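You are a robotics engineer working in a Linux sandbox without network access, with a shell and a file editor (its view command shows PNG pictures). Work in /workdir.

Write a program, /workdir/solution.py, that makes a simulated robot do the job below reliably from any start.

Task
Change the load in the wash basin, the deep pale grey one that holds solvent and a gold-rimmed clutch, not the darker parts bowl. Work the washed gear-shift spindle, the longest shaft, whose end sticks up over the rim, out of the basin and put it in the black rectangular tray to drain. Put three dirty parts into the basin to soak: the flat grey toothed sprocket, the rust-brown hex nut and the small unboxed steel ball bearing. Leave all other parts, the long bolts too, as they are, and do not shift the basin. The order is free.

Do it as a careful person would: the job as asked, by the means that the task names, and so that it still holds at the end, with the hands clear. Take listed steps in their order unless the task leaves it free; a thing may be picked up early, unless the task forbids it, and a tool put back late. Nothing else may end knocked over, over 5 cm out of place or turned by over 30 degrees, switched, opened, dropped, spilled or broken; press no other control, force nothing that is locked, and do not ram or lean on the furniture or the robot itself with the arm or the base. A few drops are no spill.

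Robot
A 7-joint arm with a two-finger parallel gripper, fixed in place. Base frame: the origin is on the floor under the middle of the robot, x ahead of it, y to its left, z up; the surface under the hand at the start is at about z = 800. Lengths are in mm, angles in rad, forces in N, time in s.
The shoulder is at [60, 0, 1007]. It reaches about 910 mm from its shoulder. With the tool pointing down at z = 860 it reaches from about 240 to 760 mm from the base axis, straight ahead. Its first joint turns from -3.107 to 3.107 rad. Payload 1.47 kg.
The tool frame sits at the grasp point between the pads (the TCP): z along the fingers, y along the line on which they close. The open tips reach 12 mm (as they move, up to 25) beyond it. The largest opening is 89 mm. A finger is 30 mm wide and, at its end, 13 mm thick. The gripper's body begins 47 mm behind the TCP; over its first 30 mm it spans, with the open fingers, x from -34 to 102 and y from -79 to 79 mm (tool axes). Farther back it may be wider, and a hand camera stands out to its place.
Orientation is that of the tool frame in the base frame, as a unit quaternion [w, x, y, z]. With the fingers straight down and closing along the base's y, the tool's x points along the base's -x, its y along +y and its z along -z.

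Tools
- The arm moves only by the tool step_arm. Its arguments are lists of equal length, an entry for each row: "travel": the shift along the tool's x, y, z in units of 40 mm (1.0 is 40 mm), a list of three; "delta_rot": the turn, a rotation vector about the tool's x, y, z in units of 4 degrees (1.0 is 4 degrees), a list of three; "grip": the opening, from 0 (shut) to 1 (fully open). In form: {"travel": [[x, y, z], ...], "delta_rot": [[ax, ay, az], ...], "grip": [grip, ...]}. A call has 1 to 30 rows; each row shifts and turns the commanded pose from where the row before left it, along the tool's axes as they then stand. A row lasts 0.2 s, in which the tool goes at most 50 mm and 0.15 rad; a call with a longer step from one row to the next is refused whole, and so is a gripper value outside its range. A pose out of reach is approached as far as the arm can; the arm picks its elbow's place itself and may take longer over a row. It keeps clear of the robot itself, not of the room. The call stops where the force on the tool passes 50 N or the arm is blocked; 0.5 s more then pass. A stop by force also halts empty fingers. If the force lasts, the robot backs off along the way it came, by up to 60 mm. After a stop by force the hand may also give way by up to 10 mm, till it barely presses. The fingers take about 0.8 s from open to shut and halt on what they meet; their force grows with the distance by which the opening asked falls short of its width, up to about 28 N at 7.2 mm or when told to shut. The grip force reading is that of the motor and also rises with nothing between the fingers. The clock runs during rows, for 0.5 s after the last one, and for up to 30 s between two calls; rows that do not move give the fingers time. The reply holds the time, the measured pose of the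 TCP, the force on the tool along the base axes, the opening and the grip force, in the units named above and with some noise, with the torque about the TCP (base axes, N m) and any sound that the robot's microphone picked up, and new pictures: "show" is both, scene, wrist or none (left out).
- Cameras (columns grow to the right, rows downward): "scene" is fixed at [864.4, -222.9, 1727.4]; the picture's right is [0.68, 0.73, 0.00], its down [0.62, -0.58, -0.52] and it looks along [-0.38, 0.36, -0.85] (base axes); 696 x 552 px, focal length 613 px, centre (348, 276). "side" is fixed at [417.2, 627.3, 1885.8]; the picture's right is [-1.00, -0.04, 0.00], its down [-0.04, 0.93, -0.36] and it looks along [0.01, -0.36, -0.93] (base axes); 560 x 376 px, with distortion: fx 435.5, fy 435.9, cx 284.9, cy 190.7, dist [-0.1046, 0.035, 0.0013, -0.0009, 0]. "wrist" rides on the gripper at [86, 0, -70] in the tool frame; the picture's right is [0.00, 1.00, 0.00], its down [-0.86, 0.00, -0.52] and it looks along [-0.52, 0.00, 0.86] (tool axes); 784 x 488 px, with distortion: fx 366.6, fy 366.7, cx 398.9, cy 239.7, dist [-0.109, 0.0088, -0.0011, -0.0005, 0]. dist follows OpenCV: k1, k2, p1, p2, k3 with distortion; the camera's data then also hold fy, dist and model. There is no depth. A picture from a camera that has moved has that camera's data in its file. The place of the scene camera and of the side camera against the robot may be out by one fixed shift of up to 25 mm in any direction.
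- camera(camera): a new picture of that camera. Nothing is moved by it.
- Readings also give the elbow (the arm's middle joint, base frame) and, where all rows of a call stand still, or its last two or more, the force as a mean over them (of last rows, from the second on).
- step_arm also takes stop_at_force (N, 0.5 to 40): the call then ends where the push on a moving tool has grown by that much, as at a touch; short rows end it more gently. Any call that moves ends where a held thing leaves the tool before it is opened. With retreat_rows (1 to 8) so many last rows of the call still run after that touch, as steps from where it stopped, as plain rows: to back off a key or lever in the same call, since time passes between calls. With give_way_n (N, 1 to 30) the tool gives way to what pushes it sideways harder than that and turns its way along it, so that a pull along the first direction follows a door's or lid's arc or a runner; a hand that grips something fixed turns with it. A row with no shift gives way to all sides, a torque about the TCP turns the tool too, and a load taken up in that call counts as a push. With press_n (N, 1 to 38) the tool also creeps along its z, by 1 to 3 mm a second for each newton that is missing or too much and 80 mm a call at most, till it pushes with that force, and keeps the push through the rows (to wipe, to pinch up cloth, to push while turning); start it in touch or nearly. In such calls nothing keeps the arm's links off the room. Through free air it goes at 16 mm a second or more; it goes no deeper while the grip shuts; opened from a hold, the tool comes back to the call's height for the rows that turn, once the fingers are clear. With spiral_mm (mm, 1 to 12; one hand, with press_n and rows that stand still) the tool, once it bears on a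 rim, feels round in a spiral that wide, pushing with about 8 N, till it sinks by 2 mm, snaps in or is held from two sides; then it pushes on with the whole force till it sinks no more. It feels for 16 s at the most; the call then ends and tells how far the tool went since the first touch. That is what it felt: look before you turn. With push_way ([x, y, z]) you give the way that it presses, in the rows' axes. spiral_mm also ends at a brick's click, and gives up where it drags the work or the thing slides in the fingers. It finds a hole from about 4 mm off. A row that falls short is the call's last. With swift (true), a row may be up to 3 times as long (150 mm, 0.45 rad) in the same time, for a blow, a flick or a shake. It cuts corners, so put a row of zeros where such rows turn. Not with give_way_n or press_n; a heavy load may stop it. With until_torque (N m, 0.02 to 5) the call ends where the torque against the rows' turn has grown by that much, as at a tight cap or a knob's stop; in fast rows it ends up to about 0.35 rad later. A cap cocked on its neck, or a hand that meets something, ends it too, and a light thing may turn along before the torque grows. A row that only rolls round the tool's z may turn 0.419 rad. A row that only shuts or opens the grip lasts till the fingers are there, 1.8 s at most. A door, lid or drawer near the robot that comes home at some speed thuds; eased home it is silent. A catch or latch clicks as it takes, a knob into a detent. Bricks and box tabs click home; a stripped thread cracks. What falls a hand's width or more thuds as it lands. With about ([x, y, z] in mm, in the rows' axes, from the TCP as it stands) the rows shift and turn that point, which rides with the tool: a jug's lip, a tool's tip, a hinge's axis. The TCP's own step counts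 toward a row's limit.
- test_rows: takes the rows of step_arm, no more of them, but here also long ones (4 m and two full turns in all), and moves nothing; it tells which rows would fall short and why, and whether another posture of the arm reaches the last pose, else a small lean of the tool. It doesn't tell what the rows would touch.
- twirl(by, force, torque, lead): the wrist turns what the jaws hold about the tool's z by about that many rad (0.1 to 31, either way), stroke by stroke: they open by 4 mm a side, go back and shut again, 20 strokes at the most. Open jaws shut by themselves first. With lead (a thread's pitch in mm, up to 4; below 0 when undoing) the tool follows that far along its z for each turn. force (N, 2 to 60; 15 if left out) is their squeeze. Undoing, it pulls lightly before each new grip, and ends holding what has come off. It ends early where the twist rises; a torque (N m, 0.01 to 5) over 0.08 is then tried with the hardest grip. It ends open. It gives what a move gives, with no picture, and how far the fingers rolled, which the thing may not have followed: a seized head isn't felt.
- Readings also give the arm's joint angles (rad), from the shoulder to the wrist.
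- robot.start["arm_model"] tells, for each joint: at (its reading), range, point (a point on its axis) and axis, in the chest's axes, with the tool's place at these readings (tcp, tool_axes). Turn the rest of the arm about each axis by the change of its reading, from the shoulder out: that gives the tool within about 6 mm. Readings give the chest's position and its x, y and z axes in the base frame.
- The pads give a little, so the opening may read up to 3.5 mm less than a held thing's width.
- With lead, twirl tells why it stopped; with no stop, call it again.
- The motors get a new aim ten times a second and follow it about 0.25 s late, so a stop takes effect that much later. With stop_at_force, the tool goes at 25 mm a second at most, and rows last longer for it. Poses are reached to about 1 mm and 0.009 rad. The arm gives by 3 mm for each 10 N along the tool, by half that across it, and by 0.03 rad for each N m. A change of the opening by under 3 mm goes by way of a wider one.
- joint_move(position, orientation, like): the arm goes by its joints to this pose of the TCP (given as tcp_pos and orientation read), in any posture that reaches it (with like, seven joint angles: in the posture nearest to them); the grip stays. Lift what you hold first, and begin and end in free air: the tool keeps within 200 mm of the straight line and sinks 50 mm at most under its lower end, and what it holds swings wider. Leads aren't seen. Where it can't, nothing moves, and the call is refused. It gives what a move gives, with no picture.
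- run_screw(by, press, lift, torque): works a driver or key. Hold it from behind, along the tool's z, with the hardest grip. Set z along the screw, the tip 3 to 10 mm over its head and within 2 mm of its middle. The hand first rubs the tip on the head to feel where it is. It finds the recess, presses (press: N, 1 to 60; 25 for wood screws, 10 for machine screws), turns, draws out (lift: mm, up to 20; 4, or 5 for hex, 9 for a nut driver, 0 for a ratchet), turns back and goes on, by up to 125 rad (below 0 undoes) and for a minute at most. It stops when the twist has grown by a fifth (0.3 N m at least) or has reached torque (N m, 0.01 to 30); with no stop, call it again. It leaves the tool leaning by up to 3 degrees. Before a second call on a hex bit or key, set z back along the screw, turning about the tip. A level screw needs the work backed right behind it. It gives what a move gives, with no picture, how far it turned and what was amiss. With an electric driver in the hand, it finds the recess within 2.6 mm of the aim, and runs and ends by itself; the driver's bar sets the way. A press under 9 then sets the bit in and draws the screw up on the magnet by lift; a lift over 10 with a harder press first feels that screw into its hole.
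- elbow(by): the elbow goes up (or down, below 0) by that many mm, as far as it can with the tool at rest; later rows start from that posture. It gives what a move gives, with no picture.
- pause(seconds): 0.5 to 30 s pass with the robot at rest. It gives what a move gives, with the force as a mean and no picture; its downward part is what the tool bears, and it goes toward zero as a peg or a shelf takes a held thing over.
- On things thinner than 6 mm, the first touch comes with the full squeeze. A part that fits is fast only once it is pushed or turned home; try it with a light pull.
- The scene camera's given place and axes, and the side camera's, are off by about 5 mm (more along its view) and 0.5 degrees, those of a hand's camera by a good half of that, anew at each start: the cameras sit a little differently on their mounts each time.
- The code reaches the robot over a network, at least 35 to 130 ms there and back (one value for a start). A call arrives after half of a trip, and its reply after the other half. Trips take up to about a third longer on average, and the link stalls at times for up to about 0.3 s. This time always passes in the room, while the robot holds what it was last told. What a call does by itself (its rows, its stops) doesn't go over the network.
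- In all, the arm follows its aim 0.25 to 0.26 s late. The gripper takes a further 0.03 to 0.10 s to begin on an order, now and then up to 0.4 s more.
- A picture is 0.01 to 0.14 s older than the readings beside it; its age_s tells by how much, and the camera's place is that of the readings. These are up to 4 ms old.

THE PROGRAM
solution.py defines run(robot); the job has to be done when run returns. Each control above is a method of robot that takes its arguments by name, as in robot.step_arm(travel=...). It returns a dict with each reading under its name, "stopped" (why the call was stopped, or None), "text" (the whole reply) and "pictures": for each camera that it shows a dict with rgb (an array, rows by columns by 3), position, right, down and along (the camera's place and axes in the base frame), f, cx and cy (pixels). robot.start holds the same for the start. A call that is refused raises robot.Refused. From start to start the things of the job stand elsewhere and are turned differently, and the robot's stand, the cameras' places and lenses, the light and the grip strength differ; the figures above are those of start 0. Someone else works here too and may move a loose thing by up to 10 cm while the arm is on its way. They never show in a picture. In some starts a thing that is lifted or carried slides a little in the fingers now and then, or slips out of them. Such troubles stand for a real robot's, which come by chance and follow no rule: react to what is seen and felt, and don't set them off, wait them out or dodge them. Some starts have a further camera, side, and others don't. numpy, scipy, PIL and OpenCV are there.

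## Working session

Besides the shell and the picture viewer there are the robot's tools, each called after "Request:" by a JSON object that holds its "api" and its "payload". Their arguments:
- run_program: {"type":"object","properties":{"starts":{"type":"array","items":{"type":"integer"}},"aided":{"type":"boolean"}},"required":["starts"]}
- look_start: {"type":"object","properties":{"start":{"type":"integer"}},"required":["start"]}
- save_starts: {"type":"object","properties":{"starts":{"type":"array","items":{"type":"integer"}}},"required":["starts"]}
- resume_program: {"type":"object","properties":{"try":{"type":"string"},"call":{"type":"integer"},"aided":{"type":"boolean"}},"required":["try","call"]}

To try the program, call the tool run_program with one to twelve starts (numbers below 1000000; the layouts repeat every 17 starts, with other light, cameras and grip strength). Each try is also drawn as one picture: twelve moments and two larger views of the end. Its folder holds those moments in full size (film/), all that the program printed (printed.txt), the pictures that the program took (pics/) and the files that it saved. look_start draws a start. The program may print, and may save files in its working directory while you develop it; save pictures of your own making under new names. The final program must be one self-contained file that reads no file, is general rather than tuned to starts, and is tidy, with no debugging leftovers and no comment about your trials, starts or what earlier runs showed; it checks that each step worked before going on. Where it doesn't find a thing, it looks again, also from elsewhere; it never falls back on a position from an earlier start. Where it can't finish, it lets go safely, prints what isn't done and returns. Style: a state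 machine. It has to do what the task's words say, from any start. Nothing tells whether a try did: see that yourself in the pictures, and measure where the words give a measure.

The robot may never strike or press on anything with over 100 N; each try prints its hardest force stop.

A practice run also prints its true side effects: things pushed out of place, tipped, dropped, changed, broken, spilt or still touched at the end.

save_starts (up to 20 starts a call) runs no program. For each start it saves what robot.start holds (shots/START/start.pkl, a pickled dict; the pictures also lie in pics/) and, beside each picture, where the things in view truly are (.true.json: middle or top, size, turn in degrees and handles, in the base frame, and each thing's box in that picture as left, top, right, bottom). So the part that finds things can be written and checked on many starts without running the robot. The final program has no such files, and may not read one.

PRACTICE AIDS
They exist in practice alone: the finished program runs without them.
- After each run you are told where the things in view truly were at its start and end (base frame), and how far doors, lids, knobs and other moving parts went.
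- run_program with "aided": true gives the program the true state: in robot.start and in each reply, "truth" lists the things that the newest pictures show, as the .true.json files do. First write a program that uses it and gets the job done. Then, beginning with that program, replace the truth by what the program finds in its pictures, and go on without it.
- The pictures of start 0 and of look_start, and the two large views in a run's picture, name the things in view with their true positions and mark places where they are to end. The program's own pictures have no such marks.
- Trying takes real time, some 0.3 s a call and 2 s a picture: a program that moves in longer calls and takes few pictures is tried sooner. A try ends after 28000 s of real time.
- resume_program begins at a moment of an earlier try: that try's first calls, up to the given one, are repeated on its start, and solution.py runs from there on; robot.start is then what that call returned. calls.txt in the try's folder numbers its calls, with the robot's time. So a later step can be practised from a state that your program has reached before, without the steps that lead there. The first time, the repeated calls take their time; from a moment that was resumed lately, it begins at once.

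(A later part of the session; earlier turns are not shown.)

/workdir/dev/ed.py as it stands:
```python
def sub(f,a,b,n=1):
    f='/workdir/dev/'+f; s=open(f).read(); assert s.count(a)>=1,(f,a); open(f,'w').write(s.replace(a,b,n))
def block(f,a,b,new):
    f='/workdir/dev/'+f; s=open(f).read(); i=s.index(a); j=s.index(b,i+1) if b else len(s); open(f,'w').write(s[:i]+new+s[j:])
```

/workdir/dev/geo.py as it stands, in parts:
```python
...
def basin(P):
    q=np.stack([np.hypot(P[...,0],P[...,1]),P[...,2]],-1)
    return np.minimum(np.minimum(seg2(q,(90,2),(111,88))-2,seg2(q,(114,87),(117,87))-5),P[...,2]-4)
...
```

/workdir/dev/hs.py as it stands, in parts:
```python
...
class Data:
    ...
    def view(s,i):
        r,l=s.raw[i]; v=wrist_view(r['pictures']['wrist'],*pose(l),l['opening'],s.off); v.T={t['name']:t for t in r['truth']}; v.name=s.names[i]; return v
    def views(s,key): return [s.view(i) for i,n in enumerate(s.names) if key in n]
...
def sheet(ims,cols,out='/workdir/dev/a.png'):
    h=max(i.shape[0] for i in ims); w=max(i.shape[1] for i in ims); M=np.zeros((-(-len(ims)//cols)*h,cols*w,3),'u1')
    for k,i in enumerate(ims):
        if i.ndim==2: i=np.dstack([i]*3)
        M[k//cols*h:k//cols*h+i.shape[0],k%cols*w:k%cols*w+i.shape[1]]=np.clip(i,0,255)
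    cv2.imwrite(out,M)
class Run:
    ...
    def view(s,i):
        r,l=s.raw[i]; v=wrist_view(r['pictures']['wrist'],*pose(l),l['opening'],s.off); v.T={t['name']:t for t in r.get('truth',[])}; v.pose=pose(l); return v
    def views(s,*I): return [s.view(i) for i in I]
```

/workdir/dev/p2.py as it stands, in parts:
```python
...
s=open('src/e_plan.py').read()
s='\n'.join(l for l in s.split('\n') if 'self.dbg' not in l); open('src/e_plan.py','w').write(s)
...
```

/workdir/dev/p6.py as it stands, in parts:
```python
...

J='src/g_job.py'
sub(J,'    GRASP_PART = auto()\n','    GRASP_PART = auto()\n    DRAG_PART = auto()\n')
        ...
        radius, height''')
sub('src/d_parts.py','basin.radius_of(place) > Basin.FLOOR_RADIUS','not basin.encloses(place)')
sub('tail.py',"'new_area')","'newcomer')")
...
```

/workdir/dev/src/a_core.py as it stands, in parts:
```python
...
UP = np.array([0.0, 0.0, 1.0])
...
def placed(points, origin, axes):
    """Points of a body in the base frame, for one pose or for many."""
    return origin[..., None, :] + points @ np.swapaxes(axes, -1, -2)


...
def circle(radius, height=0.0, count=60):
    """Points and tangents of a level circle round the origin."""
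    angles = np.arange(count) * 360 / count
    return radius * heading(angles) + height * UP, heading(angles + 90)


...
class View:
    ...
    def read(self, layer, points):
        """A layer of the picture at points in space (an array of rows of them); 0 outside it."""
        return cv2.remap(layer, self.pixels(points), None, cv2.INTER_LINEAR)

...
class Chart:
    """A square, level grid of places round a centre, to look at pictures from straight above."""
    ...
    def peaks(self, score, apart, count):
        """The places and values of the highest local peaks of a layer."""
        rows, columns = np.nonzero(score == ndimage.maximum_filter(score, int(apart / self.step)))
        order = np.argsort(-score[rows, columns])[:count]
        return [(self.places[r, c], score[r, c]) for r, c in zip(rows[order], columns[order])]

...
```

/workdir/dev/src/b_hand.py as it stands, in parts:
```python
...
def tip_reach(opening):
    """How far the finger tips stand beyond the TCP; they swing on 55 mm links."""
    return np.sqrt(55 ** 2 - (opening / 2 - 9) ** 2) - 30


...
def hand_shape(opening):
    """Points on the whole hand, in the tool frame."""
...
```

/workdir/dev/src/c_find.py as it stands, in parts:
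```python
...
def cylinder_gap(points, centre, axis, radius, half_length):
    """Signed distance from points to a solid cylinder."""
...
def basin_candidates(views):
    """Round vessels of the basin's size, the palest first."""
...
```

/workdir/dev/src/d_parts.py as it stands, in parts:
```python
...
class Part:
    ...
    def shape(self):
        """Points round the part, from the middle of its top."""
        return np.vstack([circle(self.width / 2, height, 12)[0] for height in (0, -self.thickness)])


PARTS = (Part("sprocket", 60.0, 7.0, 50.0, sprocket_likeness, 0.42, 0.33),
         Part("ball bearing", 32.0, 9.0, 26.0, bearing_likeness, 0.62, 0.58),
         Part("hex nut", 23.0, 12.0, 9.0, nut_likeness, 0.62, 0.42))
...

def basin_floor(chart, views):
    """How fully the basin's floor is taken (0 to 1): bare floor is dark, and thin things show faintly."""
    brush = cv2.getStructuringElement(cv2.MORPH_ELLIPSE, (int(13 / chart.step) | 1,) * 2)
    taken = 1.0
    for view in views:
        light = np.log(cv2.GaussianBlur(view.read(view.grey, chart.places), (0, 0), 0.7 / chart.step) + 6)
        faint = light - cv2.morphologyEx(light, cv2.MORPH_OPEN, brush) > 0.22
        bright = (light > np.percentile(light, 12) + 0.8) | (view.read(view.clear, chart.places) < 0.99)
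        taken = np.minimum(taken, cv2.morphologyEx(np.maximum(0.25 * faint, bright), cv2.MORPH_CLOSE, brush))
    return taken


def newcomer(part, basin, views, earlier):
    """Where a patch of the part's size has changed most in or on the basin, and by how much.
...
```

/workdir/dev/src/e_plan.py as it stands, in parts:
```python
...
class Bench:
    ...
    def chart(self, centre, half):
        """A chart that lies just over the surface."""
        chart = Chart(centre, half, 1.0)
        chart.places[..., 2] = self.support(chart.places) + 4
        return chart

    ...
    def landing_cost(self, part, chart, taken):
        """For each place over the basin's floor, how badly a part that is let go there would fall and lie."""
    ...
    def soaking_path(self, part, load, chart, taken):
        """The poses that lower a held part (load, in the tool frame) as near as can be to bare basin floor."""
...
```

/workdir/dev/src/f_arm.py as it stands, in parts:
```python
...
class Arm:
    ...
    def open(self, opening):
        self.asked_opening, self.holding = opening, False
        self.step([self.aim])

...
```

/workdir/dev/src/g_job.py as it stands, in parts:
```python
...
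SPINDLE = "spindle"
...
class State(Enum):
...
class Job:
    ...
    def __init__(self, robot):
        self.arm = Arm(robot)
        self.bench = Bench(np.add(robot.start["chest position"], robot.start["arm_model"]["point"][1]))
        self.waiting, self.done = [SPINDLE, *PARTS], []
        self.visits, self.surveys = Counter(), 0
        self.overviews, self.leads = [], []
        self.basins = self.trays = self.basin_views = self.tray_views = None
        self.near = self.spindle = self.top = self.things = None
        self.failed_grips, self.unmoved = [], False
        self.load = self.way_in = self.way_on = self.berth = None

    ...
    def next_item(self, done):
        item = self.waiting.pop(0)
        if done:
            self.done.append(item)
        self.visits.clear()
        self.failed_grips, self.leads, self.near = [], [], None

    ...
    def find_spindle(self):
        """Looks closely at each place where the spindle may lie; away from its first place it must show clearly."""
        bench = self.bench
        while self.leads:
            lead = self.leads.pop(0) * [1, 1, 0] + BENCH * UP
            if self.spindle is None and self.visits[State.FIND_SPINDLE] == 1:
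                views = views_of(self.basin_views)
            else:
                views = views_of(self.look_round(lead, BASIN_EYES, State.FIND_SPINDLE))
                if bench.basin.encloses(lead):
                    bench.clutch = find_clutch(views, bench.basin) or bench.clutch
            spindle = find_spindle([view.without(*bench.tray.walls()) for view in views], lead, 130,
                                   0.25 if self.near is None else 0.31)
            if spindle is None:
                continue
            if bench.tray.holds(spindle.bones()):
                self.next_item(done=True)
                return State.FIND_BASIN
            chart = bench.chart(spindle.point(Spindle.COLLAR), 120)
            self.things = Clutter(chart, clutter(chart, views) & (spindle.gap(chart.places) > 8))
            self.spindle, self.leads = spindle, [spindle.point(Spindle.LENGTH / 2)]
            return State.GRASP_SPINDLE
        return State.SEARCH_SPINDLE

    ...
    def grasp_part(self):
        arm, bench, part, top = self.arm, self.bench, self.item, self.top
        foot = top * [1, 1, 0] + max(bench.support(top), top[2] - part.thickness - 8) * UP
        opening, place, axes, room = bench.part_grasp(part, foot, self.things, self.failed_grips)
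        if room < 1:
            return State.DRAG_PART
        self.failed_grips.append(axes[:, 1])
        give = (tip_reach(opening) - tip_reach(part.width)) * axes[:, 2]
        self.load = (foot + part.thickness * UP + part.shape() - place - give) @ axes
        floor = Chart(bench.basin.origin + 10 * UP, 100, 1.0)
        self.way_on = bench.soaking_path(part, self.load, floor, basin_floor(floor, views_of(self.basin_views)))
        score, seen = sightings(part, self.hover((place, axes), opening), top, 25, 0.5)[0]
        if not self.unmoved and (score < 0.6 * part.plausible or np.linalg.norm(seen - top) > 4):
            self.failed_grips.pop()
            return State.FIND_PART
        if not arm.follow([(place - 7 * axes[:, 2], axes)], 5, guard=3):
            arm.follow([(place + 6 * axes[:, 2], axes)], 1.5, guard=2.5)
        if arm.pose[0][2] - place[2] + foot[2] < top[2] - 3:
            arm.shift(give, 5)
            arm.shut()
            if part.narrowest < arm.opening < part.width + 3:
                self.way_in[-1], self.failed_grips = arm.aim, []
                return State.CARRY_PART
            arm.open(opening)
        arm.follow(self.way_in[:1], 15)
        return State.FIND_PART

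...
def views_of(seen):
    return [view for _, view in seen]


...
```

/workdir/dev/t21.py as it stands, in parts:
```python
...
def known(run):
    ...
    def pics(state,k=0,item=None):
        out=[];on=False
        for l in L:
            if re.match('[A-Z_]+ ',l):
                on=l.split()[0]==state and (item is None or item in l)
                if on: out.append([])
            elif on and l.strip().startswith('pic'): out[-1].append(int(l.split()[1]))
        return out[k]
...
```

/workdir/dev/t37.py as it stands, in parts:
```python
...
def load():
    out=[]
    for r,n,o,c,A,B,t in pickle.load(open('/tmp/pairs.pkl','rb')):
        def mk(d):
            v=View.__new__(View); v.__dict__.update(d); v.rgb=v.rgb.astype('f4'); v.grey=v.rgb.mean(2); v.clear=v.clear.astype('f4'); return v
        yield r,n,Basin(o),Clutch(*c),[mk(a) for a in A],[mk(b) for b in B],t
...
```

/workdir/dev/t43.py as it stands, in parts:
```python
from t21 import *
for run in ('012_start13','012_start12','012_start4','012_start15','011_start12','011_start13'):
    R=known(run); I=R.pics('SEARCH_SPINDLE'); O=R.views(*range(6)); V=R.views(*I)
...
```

Request:
{"api": "run_program", "payload": {"starts": [17,19,20,22,25,28]}}

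```text
start 17: the program ran to its end; ended at 383 s after 179 calls; force stops 0; side effects: none; picture: runs/013_start17/film.png
truly, at the start (base frame, mm): gear-shift spindle middle [842.0, 205.0, 847.0], turned 50.0 degrees; drain tray middle [492.0, 350.0, 833.0], turned 180.0 degrees; front sprocket middle [451.0, 303.0, 812.0], turned -178.0 degrees; wash basin middle [804.0, 205.0, 846.0], turned 90.0 degrees; rusty nut middle [445.0, 219.0, 814.0], turned -178.0 degrees; worn ball bearing middle [252.0, 98.0, 804.0], turned -90.0 degrees; clutch cover middle [510.0, -202.0, 842.0], turned 90.0 degrees; sprocket cover middle [468.0, 50.0, 825.0], turned 90.0 degrees; oil-filter rotor cover middle [695.0, -257.0, 875.0], turned 93.0 degrees; flat screwdriver middle [225.0, -150.0, 815.0], turned 92.0 degrees
truly, at the end (base frame, mm): gear-shift spindle middle [528.0, 383.0, 817.0], turned 118.0 degrees; drain tray middle [493.0, 350.0, 833.0], turned 180.0 degrees; front sprocket middle [777.0, 160.0, 809.0], turned -116.0 degrees; wash basin middle [804.0, 205.0, 846.0], turned 90.0 degrees; rusty nut middle [747.0, 151.0, 817.0], turned 178.0 degrees; worn ball bearing middle [737.0, 191.0, 808.0], turned -36.0 degrees; sprocket cover middle [468.0, 50.0, 825.0], turned 90.0 degrees; clutch cover middle [510.0, -202.0, 842.0], turned 90.0 degrees; flat screwdriver middle [225.0, -150.0, 815.0], turned 92.0 degrees; kick-start lever middle [647.0, 51.0, 815.0], turned 90.0 degrees; kick-start lever boss middle [634.0, 164.0, 811.0], turned to -0.0 degrees (shut 0.0, open -95.0); long flange bolt middle [503.0, 297.0, 818.0], turned -51.0 degrees
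truly, parts that move: worn ball bearing inner race turns from 0 (shut) to 360 (open) degrees: 0 at the start, -1.2 to 0 on the way, -1.2 at the end; kick-start lever boss turns from 0 (shut) to -95 (open) degrees: -0 at the start, -0 to -0 on the way, -0 at the end; degreaser bottle trigger turns from 0 (shut) to 20 (open) degrees: -0 at the start, -0 to -0 on the way, -0 at the end; caliper slider slides from 0 (shut) to 150 (open) mm: -0 at the start, -0 to -0 on the way, -0 at the end; bearing box lid turns from 0 (shut) to 150 (open) degrees: -0 at the start, -0 to -0 on the way, -0 at the end; bearing box lid turns from 0 (shut) to 150 (open) degrees: -0 at the start, -0 to -0 on the way, -0 at the end; bearing box lid turns from 0 (shut) to 150 (open) degrees: -0 at the start, -0 to -0 on the way, -0 at the end

start 19: the program ran to its end; ended at 466 s after 220 calls; force stops 0; side effects: none; picture: runs/013_start19/film.png
truly, at the start (base frame, mm): gear-shift spindle middle [842.0, 155.0, 847.0], turned 50.0 degrees; drain tray middle [492.0, 300.0, 833.0], turned 180.0 degrees; front sprocket middle [451.0, 254.0, 812.0], turned -178.0 degrees; wash basin middle [804.0, 156.0, 846.0], turned 90.0 degrees; rusty nut middle [444.0, 170.0, 814.0], turned -178.0 degrees; worn ball bearing middle [215.0, 104.0, 804.0], turned -10.0 degrees; sprocket cover middle [468.0, 1.0, 825.0], turned 90.0 degrees; clutch cover middle [510.0, -252.0, 842.0], turned 90.0 degrees; worn ball bearing inner race middle [215.0, 104.0, 804.0], turned to 0.0 degrees (shut 0.0, open 360.0); flat screwdriver middle [225.0, -200.0, 815.0], turned 92.0 degrees
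truly, at the end (base frame, mm): gear-shift spindle middle [529.0, 329.0, 817.0], turned 114.0 degrees; drain tray middle [493.0, 301.0, 833.0], turned 180.0 degrees; front sprocket middle [781.0, 116.0, 809.0], turned -87.0 degrees; wash basin middle [804.0, 156.0, 846.0], turned 90.0 degrees; rusty nut middle [864.0, 183.0, 810.0], turned -172.0 degrees; worn ball bearing middle [735.0, 134.0, 808.0], turned 12.0 degrees; sprocket cover middle [468.0, 1.0, 825.0], turned 90.0 degrees; clutch cover middle [510.0, -252.0, 842.0], turned 90.0 degrees; long flange bolt middle [502.0, 247.0, 818.0], turned -51.0 degrees; kick-start lever boss middle [634.0, 114.0, 811.0], turned to -0.0 degrees (shut 0.0, open -95.0); kick-start lever middle [647.0, 1.0, 815.0], turned 90.0 degrees; flat screwdriver middle [225.0, -200.0, 815.0], turned 92.0 degrees
truly, parts that move: worn ball bearing inner race turns from 0 (shut) to 360 (open) degrees: 0 at the start, 0 to 0 on the way, 0 at the end; kick-start lever boss turns from 0 (shut) to -95 (open) degrees: -0 at the start, -0 to -0 on the way, -0 at the end; caliper slider slides from 0 (shut) to 150 (open) mm: -0 at the start, -0 to -0 on the way, -0 at the end; bearing box lid turns from 0 (shut) to 150 (open) degrees: -0 at the start, -0 to -0 on the way, -0 at the end; degreaser bottle trigger turns from 0 (shut) to 20 (open) degrees: -0 at the start, -0 to -0 on the way, -0 at the end; bearing box lid turns from 0 (shut) to 150 (open) degrees: -0 at the start, -0 to -0 on the way, -0 at the end; bearing box lid turns from 0 (shut) to 150 (open) degrees: -0 at the start, -0 to -0 on the way, -0 at the end

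start 20: the program ran to its end; ended at 394 s after 179 calls; force stops 0; side effects: none; picture: runs/013_start20/film.png
truly, at the start (base frame, mm): gear-shift spindle middle [842.0, 205.0, 847.0], turned 50.0 degrees; drain tray middle [492.0, 350.0, 833.0], turned 180.0 degrees; front sprocket middle [451.0, 303.0, 812.0], turned -178.0 degrees; wash basin middle [804.0, 205.0, 846.0], turned 90.0 degrees; rusty nut middle [445.0, 219.0, 814.0], turned -178.0 degrees; worn ball bearing middle [221.0, 54.0, 804.0], turned 19.0 degrees; clutch cover middle [510.0, -202.0, 842.0], turned 90.0 degrees; flat screwdriver middle [225.0, -150.0, 815.0], turned 92.0 degrees; sprocket cover middle [468.0, 50.0, 825.0], turned 90.0 degrees; worn ball bearing inner race middle [221.0, 54.0, 804.0], turned to 0.0 degrees (shut 0.0, open 360.0)
truly, at the end (base frame, mm): gear-shift spindle middle [526.0, 379.0, 817.0], turned 114.0 degrees; drain tray middle [493.0, 350.0, 833.0], turned 180.0 degrees; front sprocket middle [769.0, 171.0, 809.0], turned -108.0 degrees; wash basin middle [804.0, 205.0, 846.0], turned 90.0 degrees; rusty nut middle [818.0, 171.0, 810.0], turned 41.0 degrees; worn ball bearing middle [790.0, 133.0, 816.0], turned -86.0 degrees; sprocket cover middle [468.0, 50.0, 825.0], turned 90.0 degrees; clutch cover middle [510.0, -202.0, 842.0], turned 90.0 degrees; flat screwdriver middle [225.0, -150.0, 815.0], turned 92.0 degrees; kick-start lever middle [647.0, 51.0, 815.0], turned 90.0 degrees; kick-start lever boss middle [634.0, 164.0, 811.0], turned to 0.0 degrees (shut 0.0, open -95.0); long flange bolt middle [503.0, 297.0, 818.0], turned -51.0 degrees
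truly, parts that move: worn ball bearing inner race turns from 0 (shut) to 360 (open) degrees: 0 at the start, 0 to 0 on the way, 0 at the end; kick-start lever boss turns from 0 (shut) to -95 (open) degrees: -0 at the start, -0 to -0 on the way, 0 at the end; degreaser bottle trigger turns from 0 (shut) to 20 (open) degrees: -0 at the start, -0 to -0 on the way, -0 at the end; caliper slider slides from 0 (shut) to 150 (open) mm: -0 at the start, -0 to -0 on the way, -0 at the end; bearing box lid turns from 0 (shut) to 150 (open) degrees: -0 at the start, -0 to -0 on the way, -0 at the end; bearing box lid turns from 0 (shut) to 150 (open) degrees: -0 at the start, -0 to -0 on the way, -0 at the end; bearing box lid turns from 0 (shut) to 150 (open) degrees: -0 at the start, -0 to -0 on the way, -0 at the end

start 22: the program ran to its end; ended at 525 s after 243 calls; force stops 0; side effects: none; picture: runs/013_start22/film.png
truly, at the start (base frame, mm): gear-shift spindle middle [842.0, 155.0, 847.0], turned 50.0 degrees; drain tray middle [492.0, 300.0, 833.0], turned 180.0 degrees; front sprocket middle [451.0, 254.0, 812.0], turned -178.0 degrees; wash basin middle [804.0, 156.0, 846.0], turned 90.0 degrees; rusty nut middle [444.0, 170.0, 814.0], turned -178.0 degrees; worn ball bearing middle [309.0, 49.0, 804.0], turned 173.0 degrees; clutch cover middle [510.0, -252.0, 842.0], turned 90.0 degrees; sprocket cover middle [468.0, 1.0, 825.0], turned 90.0 degrees; worn ball bearing inner race middle [309.0, 49.0, 804.0], turned to 0.0 degrees (shut 0.0, open 360.0); kick-start lever middle [647.0, 1.0, 815.0], turned 90.0 degrees; flat screwdriver middle [225.0, -200.0, 815.0], turned 92.0 degrees; oil-filter rotor cover middle [695.0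, -307.0, 875.0], turned 93.0 degrees; oil pump middle [708.0, -229.0, 822.0], turned 40.0 degrees; kick-start lever boss middle [634.0, 114.0, 811.0], turned to -0.0 degrees (shut 0.0, open -95.0)
truly, at the end (base frame, mm): gear-shift spindle middle [528.0, 327.0, 817.0], turned 115.0 degrees; drain tray middle [493.0, 301.0, 833.0], turned 180.0 degrees; front sprocket middle [781.0, 116.0, 809.0], turned -122.0 degrees; wash basin middle [804.0, 156.0, 846.0], turned 90.0 degrees; rusty nut middle [853.0, 177.0, 810.0], turned 55.0 degrees; worn ball bearing middle [737.0, 132.0, 808.0], turned 144.0 degrees; sprocket cover middle [468.0, 1.0, 825.0], turned 90.0 degrees; clutch cover middle [510.0, -252.0, 842.0], turned 90.0 degrees; long flange bolt middle [502.0, 247.0, 818.0], turned -51.0 degrees; kick-start lever boss middle [634.0, 114.0, 811.0], turned to -0.0 degrees (shut 0.0, open -95.0); kick-start lever middle [647.0, 1.0, 815.0], turned 90.0 degrees; flat screwdriver middle [225.0, -200.0, 815.0], turned 92.0 degrees
truly, parts that move: worn ball bearing inner race turns from 0 (shut) to 360 (open) degrees: 0 at the start, 0 to 0 on the way, 0 at the end; kick-start lever boss turns from 0 (shut) to -95 (open) degrees: -0 at the start, -0 to -0 on the way, -0 at the end; caliper slider slides from 0 (shut) to 150 (open) mm: -0 at the start, -0 to -0 on the way, -0 at the end; bearing box lid turns from 0 (shut) to 150 (open) degrees: -0 at the start, -0 to -0 on the way, -0 at the end; bearing box lid turns from 0 (shut) to 150 (open) degrees: -0 at the start, -0 to -0 on the way, -0 at the end; bearing box lid turns from 0 (shut) to 150 (open) degrees: -0 at the start, -0 to -0 on the way, -0 at the end; degreaser bottle trigger turns from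 0 (shut) to 20 (open) degrees: -0 at the start, -0 to -0 on the way, -0 at the end

start 25: the program ran to its end; ended at 392 s after 179 calls; force stops 0; side effects: none; picture: runs/013_start25/film.png
truly, at the start (base frame, mm): gear-shift spindle middle [842.0, 255.0, 847.0], turned 50.0 degrees; drain tray middle [492.0, 400.0, 833.0], turned 180.0 degrees; front sprocket middle [451.0, 354.0, 812.0], turned -178.0 degrees; wash basin middle [804.0, 256.0, 846.0], turned 90.0 degrees; rusty nut middle [444.0, 270.0, 814.0], turned -178.0 degrees; worn ball bearing middle [316.0, 59.0, 804.0], turned 58.0 degrees; clutch cover middle [510.0, -152.0, 842.0], turned 90.0 degrees; sprocket cover middle [468.0, 101.0, 825.0], turned 90.0 degrees; flat screwdriver middle [225.0, -100.0, 815.0], turned 92.0 degrees; worn ball bearing inner race middle [316.0, 59.0, 804.0], turned to 0.0 degrees (shut 0.0, open 360.0); oil-filter rotor cover middle [695.0, -207.0, 875.0], turned 93.0 degrees
truly, at the end (base frame, mm): gear-shift spindle middle [526.0, 432.0, 817.0], turned 114.0 degrees; drain tray middle [493.0, 401.0, 833.0], turned 180.0 degrees; front sprocket middle [776.0, 210.0, 809.0], turned -112.0 degrees; wash basin middle [805.0, 256.0, 846.0], turned 90.0 degrees; rusty nut middle [832.0, 183.0, 810.0], turned -170.0 degrees; worn ball bearing middle [858.0, 280.0, 813.0], turned 70.0 degrees; sprocket cover middle [468.0, 101.0, 825.0], turned 90.0 degrees; clutch cover middle [510.0, -152.0, 842.0], turned 90.0 degrees; flat screwdriver middle [225.0, -100.0, 815.0], turned 92.0 degrees; kick-start lever middle [646.0, 101.0, 815.0], turned 90.0 degrees; oil-filter rotor cover middle [695.0, -207.0, 875.0], turned 93.0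 degrees; kick-start lever boss middle [634.0, 214.0, 811.0], turned to -0.0 degrees (shut 0.0, open -95.0)
truly, parts that move: worn ball bearing inner race turns from 0 (shut) to 360 (open) degrees: 0 at the start, 0 to 0 on the way, 0 at the end; kick-start lever boss turns from 0 (shut) to -95 (open) degrees: -0 at the start, -0 to -0 on the way, -0 at the end; degreaser bottle trigger turns from 0 (shut) to 20 (open) degrees: -0 at the start, -0 to -0 on the way, -0 at the end; caliper slider slides from 0 (shut) to 150 (open) mm: -0 at the start, -0 to -0 on the way, -0 at the end; bearing box lid turns from 0 (shut) to 150 (open) degrees: -0 at the start, -0 to -0 on the way, -0 at the end; bearing box lid turns from 0 (shut) to 150 (open) degrees: -0 at the start, -0 to -0 on the way, -0 at the end; bearing box lid turns from 0 (shut) to 150 (open) degrees: -0 at the start, -0 to -0 on the way, -0 at the end

start 28: the program ran to its end; ended at 389 s after 181 calls; force stops 0; side effects: none; picture: runs/013_start28/film.png
truly, at the start (base frame, mm): gear-shift spindle middle [892.0, 205.0, 847.0], turned 50.0 degrees; drain tray middle [542.0, 350.0, 833.0], turned 180.0 degrees; front sprocket middle [501.0, 303.0, 812.0], turned -178.0 degrees; wash basin middle [854.0, 205.0, 846.0], turned 90.0 degrees; rusty nut middle [495.0, 219.0, 814.0], turned -178.0 degrees; worn ball bearing middle [355.0, 5.0, 804.0], turned 167.0 degrees; rubber mallet middle [310.0, 370.0, 829.0], turned 94.0 degrees; long flange bolt middle [467.0, 384.0, 811.0], turned -110.0 degrees; long flange bolt middle [483.0, 461.0, 812.0], turned -92.0 degrees
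truly, at the end (base frame, mm): gear-shift spindle middle [578.0, 370.0, 817.0], turned -59.0 degrees; drain tray middle [543.0, 350.0, 833.0], turned 180.0 degrees; front sprocket middle [823.0, 156.0, 809.0], turned -104.0 degrees; wash basin middle [854.0, 205.0, 846.0], turned 90.0 degrees; rusty nut middle [882.0, 133.0, 810.0], turned 144.0 degrees; worn ball bearing middle [786.0, 183.0, 808.0], turned -136.0 degrees; sprocket cover middle [518.0, 50.0, 825.0], turned 90.0 degrees; clutch cover middle [560.0, -202.0, 842.0], turned 90.0 degrees; flat screwdriver middle [275.0, -150.0, 815.0], turned 92.0 degrees; kick-start lever middle [697.0, 51.0, 815.0], turned 90.0 degrees
truly, parts that move: worn ball bearing inner race turns from 0 (shut) to 360 (open) degrees: 0 at the start, -0.2 to 0 on the way, -0.2 at the end; kick-start lever boss turns from 0 (shut) to -95 (open) degrees: -0 at the start, -0 to -0 on the way, -0 at the end; degreaser bottle trigger turns from 0 (shut) to 20 (open) degrees: -0 at the start, -0 to -0 on the way, -0 at the end; caliper slider slides from 0 (shut) to 150 (open) mm: -0 at the start, -0 to -0 on the way, -0 at the end; bearing box lid turns from 0 (shut) to 150 (open) degrees: -0 at the start, -0 to -0 on the way, -0 at the end
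```

```bash
cd /workdir/dev; python sumy.py 013; cat ../runs/013_start*/printed.txt; cat t23.py; python t23.py 013_start17 013_start19 013_start20 013_start22 013_start25 013_start28;  grep -h newcomer ../runs/013_start*/log.txt | cut -c1-120
```

```text
013_start17 SURVEY G:spin f G:spr h65 f G:bal h66 f G:hex h29
013_start19 SURVEY G:spin f G:spr h60 touch@RELEASE f G:bal h65 F2.2 f G:hex h23 f f G:hex h33
013_start20 SURVEY G:spin f G:spr h65 f G:bal h25 f G:hex h32
013_start22 SURVEY G:spin f G:spr h61 SLIP@CARRY[445.7,257.7,930.3] f G:spr h59 f f G:spr h58 f G:bal h69 F1.4 f G:hex h27
013_start25 SURVEY G:spin f G:spr h64 f G:bal h44 f G:hex h28
013_start28 SURVEY G:spin f G:spr h64 f G:bal h67 f G:hex h43
from hs import *
ims=[]
for run in sys.argv[1:]:
    R=Run(run); v=R.view(len(R.F)-2); b=np.array(v.T['wash basin']['centre'])*[1,1,0]+815*UP
    c=Chart(b,125,0.55); im=v.read(v.rgb,c.places)[::-1,:,::-1]; im=255*(im/255)**0.6
    ims.append(im)
sheet(ims,3)
    newcomer [3.1] (array([775.87, 159.93, 812.  ]), np.float32(0.4888266)) 
    newcomer [2.8] (array([735.87, 188.93, 812.  ]), np.float32(0.26650867)) 
    newcomer [2.6] (array([743.87, 149.93, 812.  ]), np.float32(0.62324387)) 
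    newcomer [2.9] (array([778.57, 115.64, 812.  ]), np.float32(0.4405087)) 
    newcomer [2.7] (array([732.57, 131.64, 812.  ]), np.float32(0.38361293)) 
    newcomer [2.4] (array([863.57, 181.64, 812.  ]), np.float32(0.60861295)) 
    newcomer [2.9] (array([767.97, 169.52, 812.  ]), np.float32(0.42354268)) 
    newcomer [2.8] (array([789.97, 132.52, 812.  ]), np.float32(0.61490434)) 
    newcomer [2.9] (array([817.97, 170.52, 812.  ]), np.float32(0.549429)) 
    newcomer [2.9] (array([779.63, 115.16, 812.  ]), np.float32(0.4367336)) 
    newcomer [2.5] (array([736.63, 129.16, 812.  ]), np.float32(0.39707637)) 
    newcomer [2.5] (array([854.63, 176.16, 812.  ]), np.float32(0.5289685)) 
    newcomer [2.9] (array([775.58, 211.21, 812.  ]), np.float32(0.48009837)) 
    newcomer [2.7] (array([861.58, 280.21, 812.  ]), np.float32(0.51894206)) 
    newcomer [2.6] (array([832.58, 183.21, 812.  ]), np.float32(0.511033)) 
    newcomer [2.9] (array([821.88, 156.61, 812.  ]), np.float32(0.4972885)) 
    newcomer [2.5] (array([784.88, 182.61, 812.  ]), np.float32(0.3875874)) 
    newcomer [2.5] (array([881.88, 132.61, 812.  ]), np.float32(0.5254629)) Traceback (most recent call last):
  File "/workdir/dev/t23.py", line 4, in <module>
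    R=Run(run); v=R.view(len(R.F)-2); b=np.array(v.T['wash basin']['centre'])*[1,1,0]+815*UP
                                                 ~~~^^^^^^^^^^^^^^
KeyError: 'wash basin'
```

View /workdir/dev/a.png

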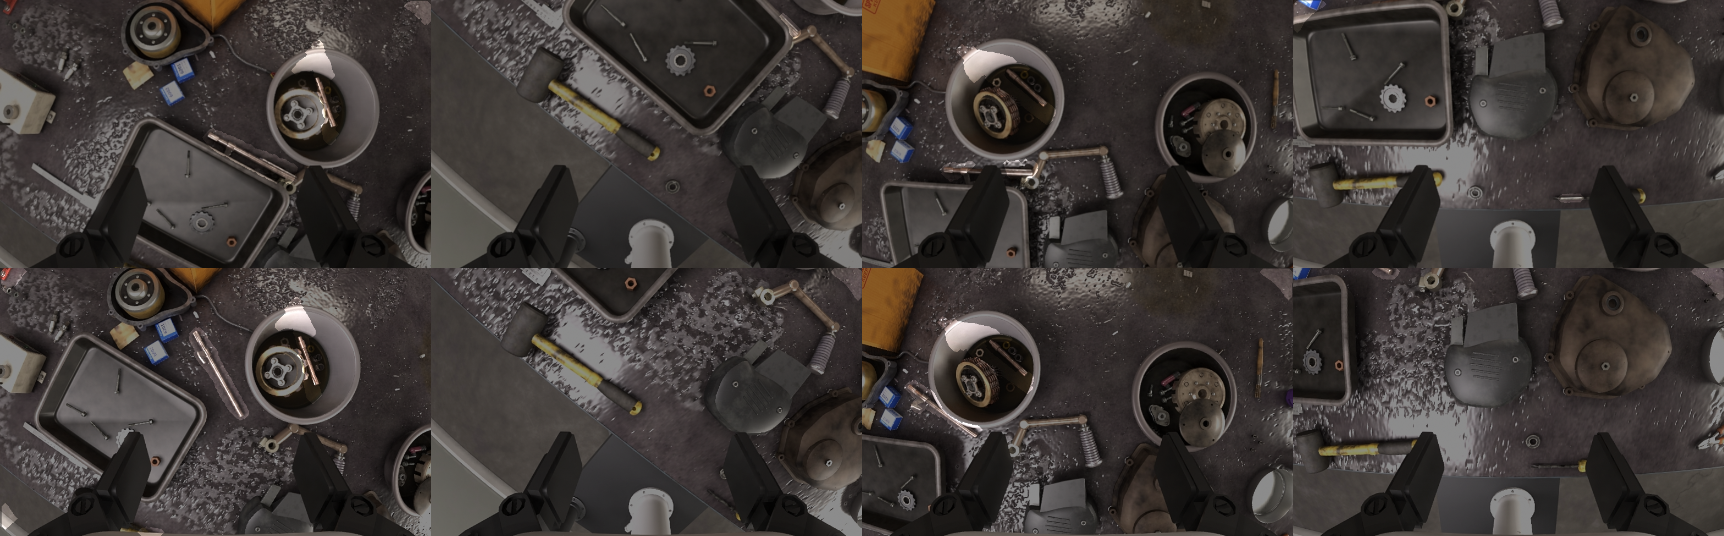

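```bash
cd /workdir/dev; cat > t23.py <<'E'
from hs import *
import re
ims=[]
for run in sys.argv[1:]:
    R=Run(run); v=R.view(len(R.F)-2); b=basin_candidates(R.views(*range(6)))[0].origin+15*UP
    c=Chart(b,110,0.55); im=v.read(v.rgb,c.places)[::-1,:,::-1]; im=255*(im/255)**0.6
    ims.append(im)
sheet(ims,3 if len(ims)<7 else 4)
E
python t23.py 013_start17 013_start19 013_start20 013_start22 013_start25 013_start28; grep -h soaking_path ../runs/013_start{17,20,25}/log.txt
```

```text
    soaking_path [8.4] array([-40.22, -62.  ,  65.19]) [ 0.05  0.02 -1.  ] 6
    soaking_path [8.8] array([-71.37, -18.4 ,  66.28]) [ 0.12  0.1  -0.99] 7
    soaking_path [9.6] array([-49.58, -49.03,  29.09]) [-0.    0.06 -1.  ] 8
    soaking_path [8.8] array([-40.33, -63.7 ,  65.12]) [ 0.09 -0.19 -0.98] 7
    soaking_path [9.5] array([ -9.68, -65.19,  25.43]) [ 0.14 -0.01 -0.99] 9
    soaking_path [8.8] array([ 15.75, -41.01,  32.1 ]) [ 0.27 -0.11 -0.96] 8
    soaking_path [8.9] array([-39.44, -62.42,  64.26]) [ 0.1  0.  -1. ] 7
    soaking_path [9.5] array([55.98, 20.35, 43.54]) [ 0.42  0.39 -0.82] 8
    soaking_path [10.1] array([ 25.65, -64.67,  28.05]) [ 0.36 -0.15 -0.92] 9
```

View /workdir/dev/a.png

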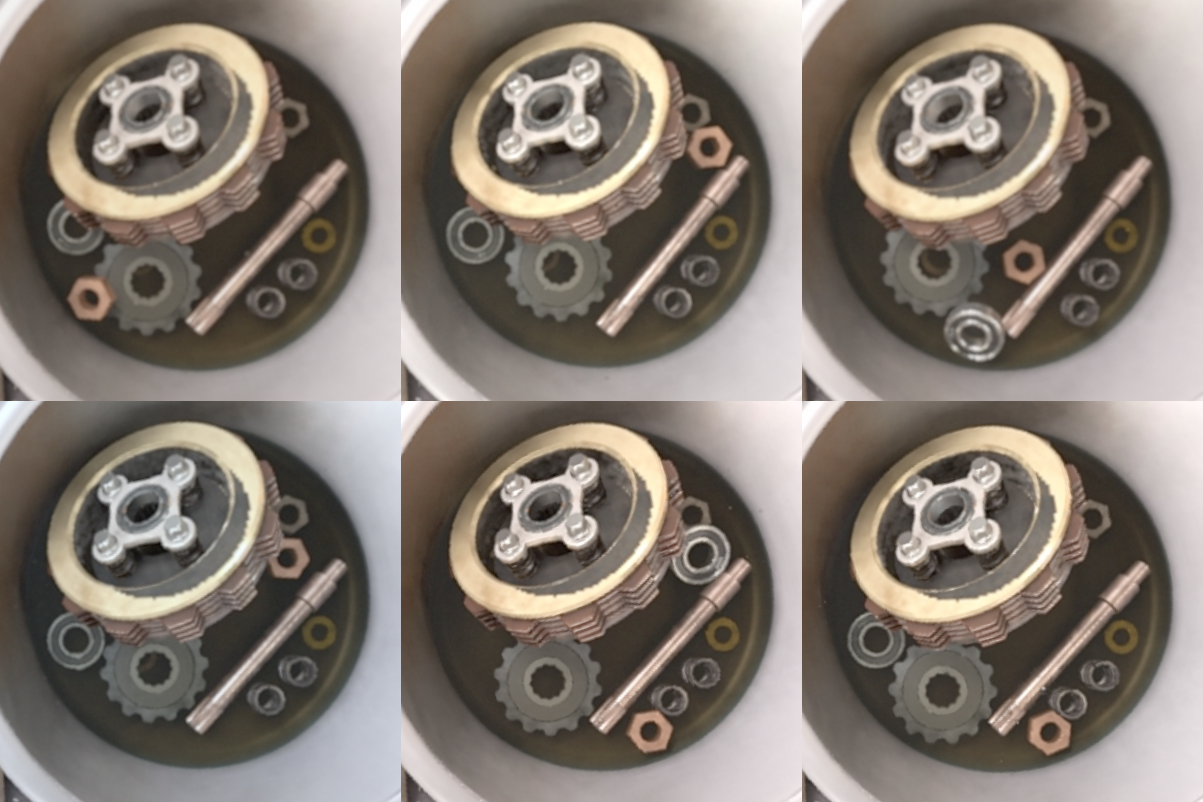

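```bash
cd /workdir; python - <<'E'
import json,glob
seen=set()
for f in sorted(glob.glob('shots/0/pics/*.true.json')+glob.glob('shots/0/*.true.json')):
    d=json.load(open(f)); L=d if isinstance(d,list) else d.get('things',d.get('truth',[]))
    for t in L:
        c=t.get('centre') or t.get('middle') or t.get('top')
        if (t['name'],tuple(c)) in seen: continue
        seen.add((t['name'],tuple(c)))
        if abs(c[0]-804)<110 and abs(c[1]-205)<110: print(t['name'],c,t.get('size'))
E
cd dev; python - <<'E'
from hs import *
R=Run('012_start4'); seen=set()
for i in range(30):
    for t in R.raw[i][0].get('truth',[]):
        c=t['centre']
        if abs(c[0]-804)<110 and abs(c[1]-255)<110 and (t['name'],tuple(c)) not in seen: seen.add((t['name'],tuple(c))); print(t['name'],np.subtract(c,[804,255,800]),t.get('size'))
E
```

```text
gear-shift spindle [842.0, 205.0, 847.0] [230.0, 49.0, 18.0]
wash basin [804.0, 206.0, 846.0] [243.0, 243.0, 92.0]
gear-shift spindle [38.  0. 47.] [230.0, 49.0, 18.0]
wash basin [ 0.  0. 46.] [243.0, 243.0, 92.0]
clutch bolt [-19.  23.  76.] [10.0, 9.0, 18.0]
clutch bolt [-49.  19.  62.] [10.0, 9.0, 18.0]
clutch lifter plate [-32.  36.  61.] [63.0, 63.0, 8.0]
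clutch pack spring [-15.  19.  67.] [14.0, 14.0, 17.0]
clutch bolt [-16.  53.  62.] [10.0, 9.0, 18.0]
clutch pack spring [-44.  15.  53.] [14.0, 14.0, 17.0]
clutch bolt [-46.  49.  48.] [10.0, 9.0, 18.0]
clutch pack [-26.  30.  49.] [110.0, 110.0, 31.0]
clutch pack spring [-12.  49.  53.] [14.0, 14.0, 17.0]
clutch pack spring [-41.  45.  39.] [14.0, 14.0, 17.0]
clutch spring [ 36. -55.  16.] [16.0, 16.0, 24.0]
clutch spring [ 53. -40.  16.] [16.0, 16.0, 24.0]
drive gear [-3.  8. 21.] [42.0, 42.0, 35.0]
gear-shift spindle [-25.  46.  71.] [230.0, 49.0, 18.0]
clutch bolt [-17.  18.  69.] [10.0, 9.0, 18.0]
clutch bolt [-47.  14.  55.] [10.0, 9.0, 18.0]
clutch bolt [-18.  50.  61.] [10.0, 9.0, 18.0]
clutch lifter plate [-32.  32.  57.] [63.0, 63.0, 8.0]
clutch bolt [-48.  46.  47.] [10.0, 9.0, 18.0]
clutch pack spring [-13.  16.  59.] [14.0, 14.0, 17.0]
clutch pack spring [-14.  48.  51.] [14.0, 14.0, 17.0]
clutch pack spring [-43.  44.  37.] [14.0, 14.0, 17.0]
clutch pack [-26.  29.  44.] [110.0, 110.0, 31.0]
clutch lifter plate [-32.  32.  56.] [63.0, 63.0, 8.0]
clutch pack spring [-13.  48.  51.] [14.0, 14.0, 17.0]
clutch pack spring [-43.  12.  45.] [14.0, 14.0, 17.0]
clutch spring [ 35. -55.  16.] [16.0, 16.0, 24.0]
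clutch spring [ 52. -40.  16.] [16.0, 16.0, 24.0]
drive gear [10.  2. 21.] [42.0, 42.0, 35.0]
clutch bolt [-17.  18.  68.] [10.0, 9.0, 18.0]
clutch bolt [-18.  50.  60.] [10.0, 9.0, 18.0]
drive gear [10.  1. 21.] [42.0, 42.0, 35.0]
clutch bolt [-47.  47.  46.] [10.0, 9.0, 18.0]
clutch bolt [-47.  16.  55.] [10.0, 9.0, 18.0]
clutch pack spring [-43.  13.  46.] [14.0, 14.0, 17.0]
clutch bolt [-16.  19.  68.] [10.0, 9.0, 18.0]
clutch lifter plate [-31.  33.  56.] [63.0, 63.0, 8.0]
clutch bolt [-16.  51.  59.] [10.0, 9.0, 18.0]
clutch pack spring [-12.  17.  58.] [14.0, 14.0, 17.0]
clutch pack spring [-43.  45.  36.] [14.0, 14.0, 17.0]
clutch pack spring [-12.  48.  49.] [14.0, 14.0, 17.0]
clutch pack [-25.  29.  43.] [110.0, 110.0, 31.0]
clutch bolt [-47.  15.  55.] [10.0, 9.0, 18.0]
```

```bash
cd /workdir/dev; python - <<'E'
from ed import *
sub('src/d_parts.py','''def basin_floor(chart, views):
    """How fully the basin's floor is taken (0 to 1): bare floor is dark, and thin things show faintly."""''','''def basin_floor(chart, views, soaking):
    """How fully the basin's floor is taken (0 to 1): bare floor is dark, and thin things show faintly.

    soaking gives the place of each part that has been put there; under the solvent it looks dark too.
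    """''')
sub('src/d_parts.py','''cv2.MORPH_CLOSE, brush))
    return taken''','''cv2.MORPH_CLOSE, brush))
    for part, place in soaking.items():
        taken[np.linalg.norm((chart.places - place)[..., :2], axis=-1) < part.width / 2] = 1.0
    return taken''')
sub('src/g_job.py','basin_floor(floor, views_of(self.basin_views)))','basin_floor(floor, views_of(self.basin_views), self.soaking))')
sub('src/g_job.py','''                self.next_item(done=True)
                return State.CHOOSE''','''                self.soaking[self.item] = place
                self.next_item(done=True)
                return State.CHOOSE''')
sub('src/g_job.py','''self.waiting, self.done = [SPINDLE, *PARTS], []''','''self.waiting, self.done, self.soaking = [SPINDLE, *PARTS], [], {}''')
E
cat > t46.py <<'E'
from t21 import *
ims=[]
for run in sys.argv[2:]:
    R=known(run); b=R.b; basin=b.basin; seq=[R.pics('FIND_BASIN',1)]+[R.pics('CHECK_PART',k) for k in range(3)]; soak={}
    for k,part in enumerate(PARTS):
        A=R.views(*seq[k]); floor=Chart(basin.origin+10*UP,100,1.0); taken=basin_floor(floor,A,soak)
        if k:
            L=b.landing_cost(part,floor,taken)
            load_=part.shape()*[1,1,-1]+[0,0,tip_reach(part.width)-part.thickness]
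            path=b.soaking_path(part,load_,floor,taken); s=placed(load_,*path[-1]).mean(0)-basin.origin
            H=placed(np.vstack([hand_shape(part.width+6),load_]),*path[-1])-basin.origin
            sp=min(cylinder_gap(H,np.array(c),UP,8,12).min() for c in ((36,-55,16),(53,-40,16)))
            print(run,part.name,[(tuple((p-basin.origin)[:2].round().astype(int).tolist()),round(float(-v),1)) for p,v in floor.peaks(-L,25,4)],s.round(),path[-1][1][:,2],'spring %.0f'%sp,flush=True)
            im=255*(A[1].read(A[1].rgb,floor.places)[...,::-1]/255)**.6; im=np.ascontiguousarray(im.astype('u1')); cv2.circle(im,(int(100+s[0]),int(100+s[1])),int(part.width/2),(0,0,255))
            ims+=[im[::-1],taken[::-1]*255,L[::-1]*8]
        soak[part]=newcomer(part,basin,R.views(*seq[k+1]),A)[0]
sheet(ims,6,sys.argv[1])
E
cat > r46.sh <<'E'
python t46.py /tmp/a.png 013_start17 013_start19 013_start20 >/tmp/a.txt & python t46.py /tmp/b.png 013_start22 013_start25 013_start28 > /tmp/b.txt; wait; cat /tmp/a.txt /tmp/b.txt
python -c "
import cv2,numpy as np; cv2.imwrite('a.png',np.vstack([cv2.imread('/tmp/a.png'),cv2.imread('/tmp/b.png')]))"
E
bash r46.sh
```

```text
013_start17 ball bearing [((44, 16), 3.8), ((-79, -22), 5.4), ((64, -35), 15.6), ((24, -69), 19.3)] [-77. -23.  71.] [ 0.07  0.05 -1.  ] spring 93
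013_start17 hex nut [((40, 16), 1.2), ((24, -74), 4.0), ((13, -27), 4.0), ((42, 65), 9.1)] [55. 20. 39.] [ 0.36  0.46 -0.81] spring 17
013_start19 ball bearing [((42, 12), 4.6), ((-80, -20), 5.1), ((20, -17), 9.5), ((64, -35), 16.6)] [-77. -24.  69.] [ 0.06  0.06 -1.  ] spring 91
013_start19 hex nut [((39, 14), 1.2), ((20, -20), 3.2), ((27, -73), 7.6), ((42, 65), 8.1)] [54. 20. 36.] [ 0.33  0.43 -0.84] spring 15
013_start20 ball bearing [((47, 18), 5.0), ((11, -29), 5.7), ((37, 3), 5.7), ((-82, -2), 12.7)] [53. 20. 40.] [ 0.36  0.42 -0.83] spring 17
013_start20 hex nut [((43, 16), 1.6), ((13, -25), 2.1), ((-84, -2), 3.7), ((28, -72), 7.8)] [ 10. -38.  47.] [ 0.25 -0.04 -0.97] spring 19
013_start22 ball bearing [((-79, -22), 5.0), ((47, 18), 5.3), ((64, -35), 15.2), ((24, -69), 18.8)] [-76. -24.  68.] [ 0.05  0.06 -1.  ] spring 91
013_start22 hex nut [((43, 17), 2.0), ((23, -74), 3.8), ((41, 66), 7.1), ((-82, 18), 9.8)] [54. 20. 35.] [ 0.33  0.46 -0.82] spring 13
013_start25 ball bearing [((48, 19), 5.1), ((-79, -22), 5.9), ((13, -22), 9.5), ((24, -69), 18.5)] [-78. -22.  70.] [ 0.06  0.02 -1.  ] spring 94
013_start25 hex nut [((-79, -16), 0.6), ((33, -1), 2.8), ((14, -24), 3.2), ((24, -74), 3.8)] [-79. -16.  68.] [ 0.06  0.07 -1.  ] spring 96
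013_start28 ball bearing [((44, 16), 3.8), ((-80, -20), 5.8), ((11, -24), 10.9), ((63, -37), 16.2)] [-78. -22.  72.] [ 0.11  0.06 -0.99] spring 94
013_start28 hex nut [((40, 17), 1.2), ((11, -28), 3.6), ((10, -29), 3.6), ((24, -74), 3.9)] [ 24. -73.  68.] [ 0.47 -0.02 -0.88] spring 31
```

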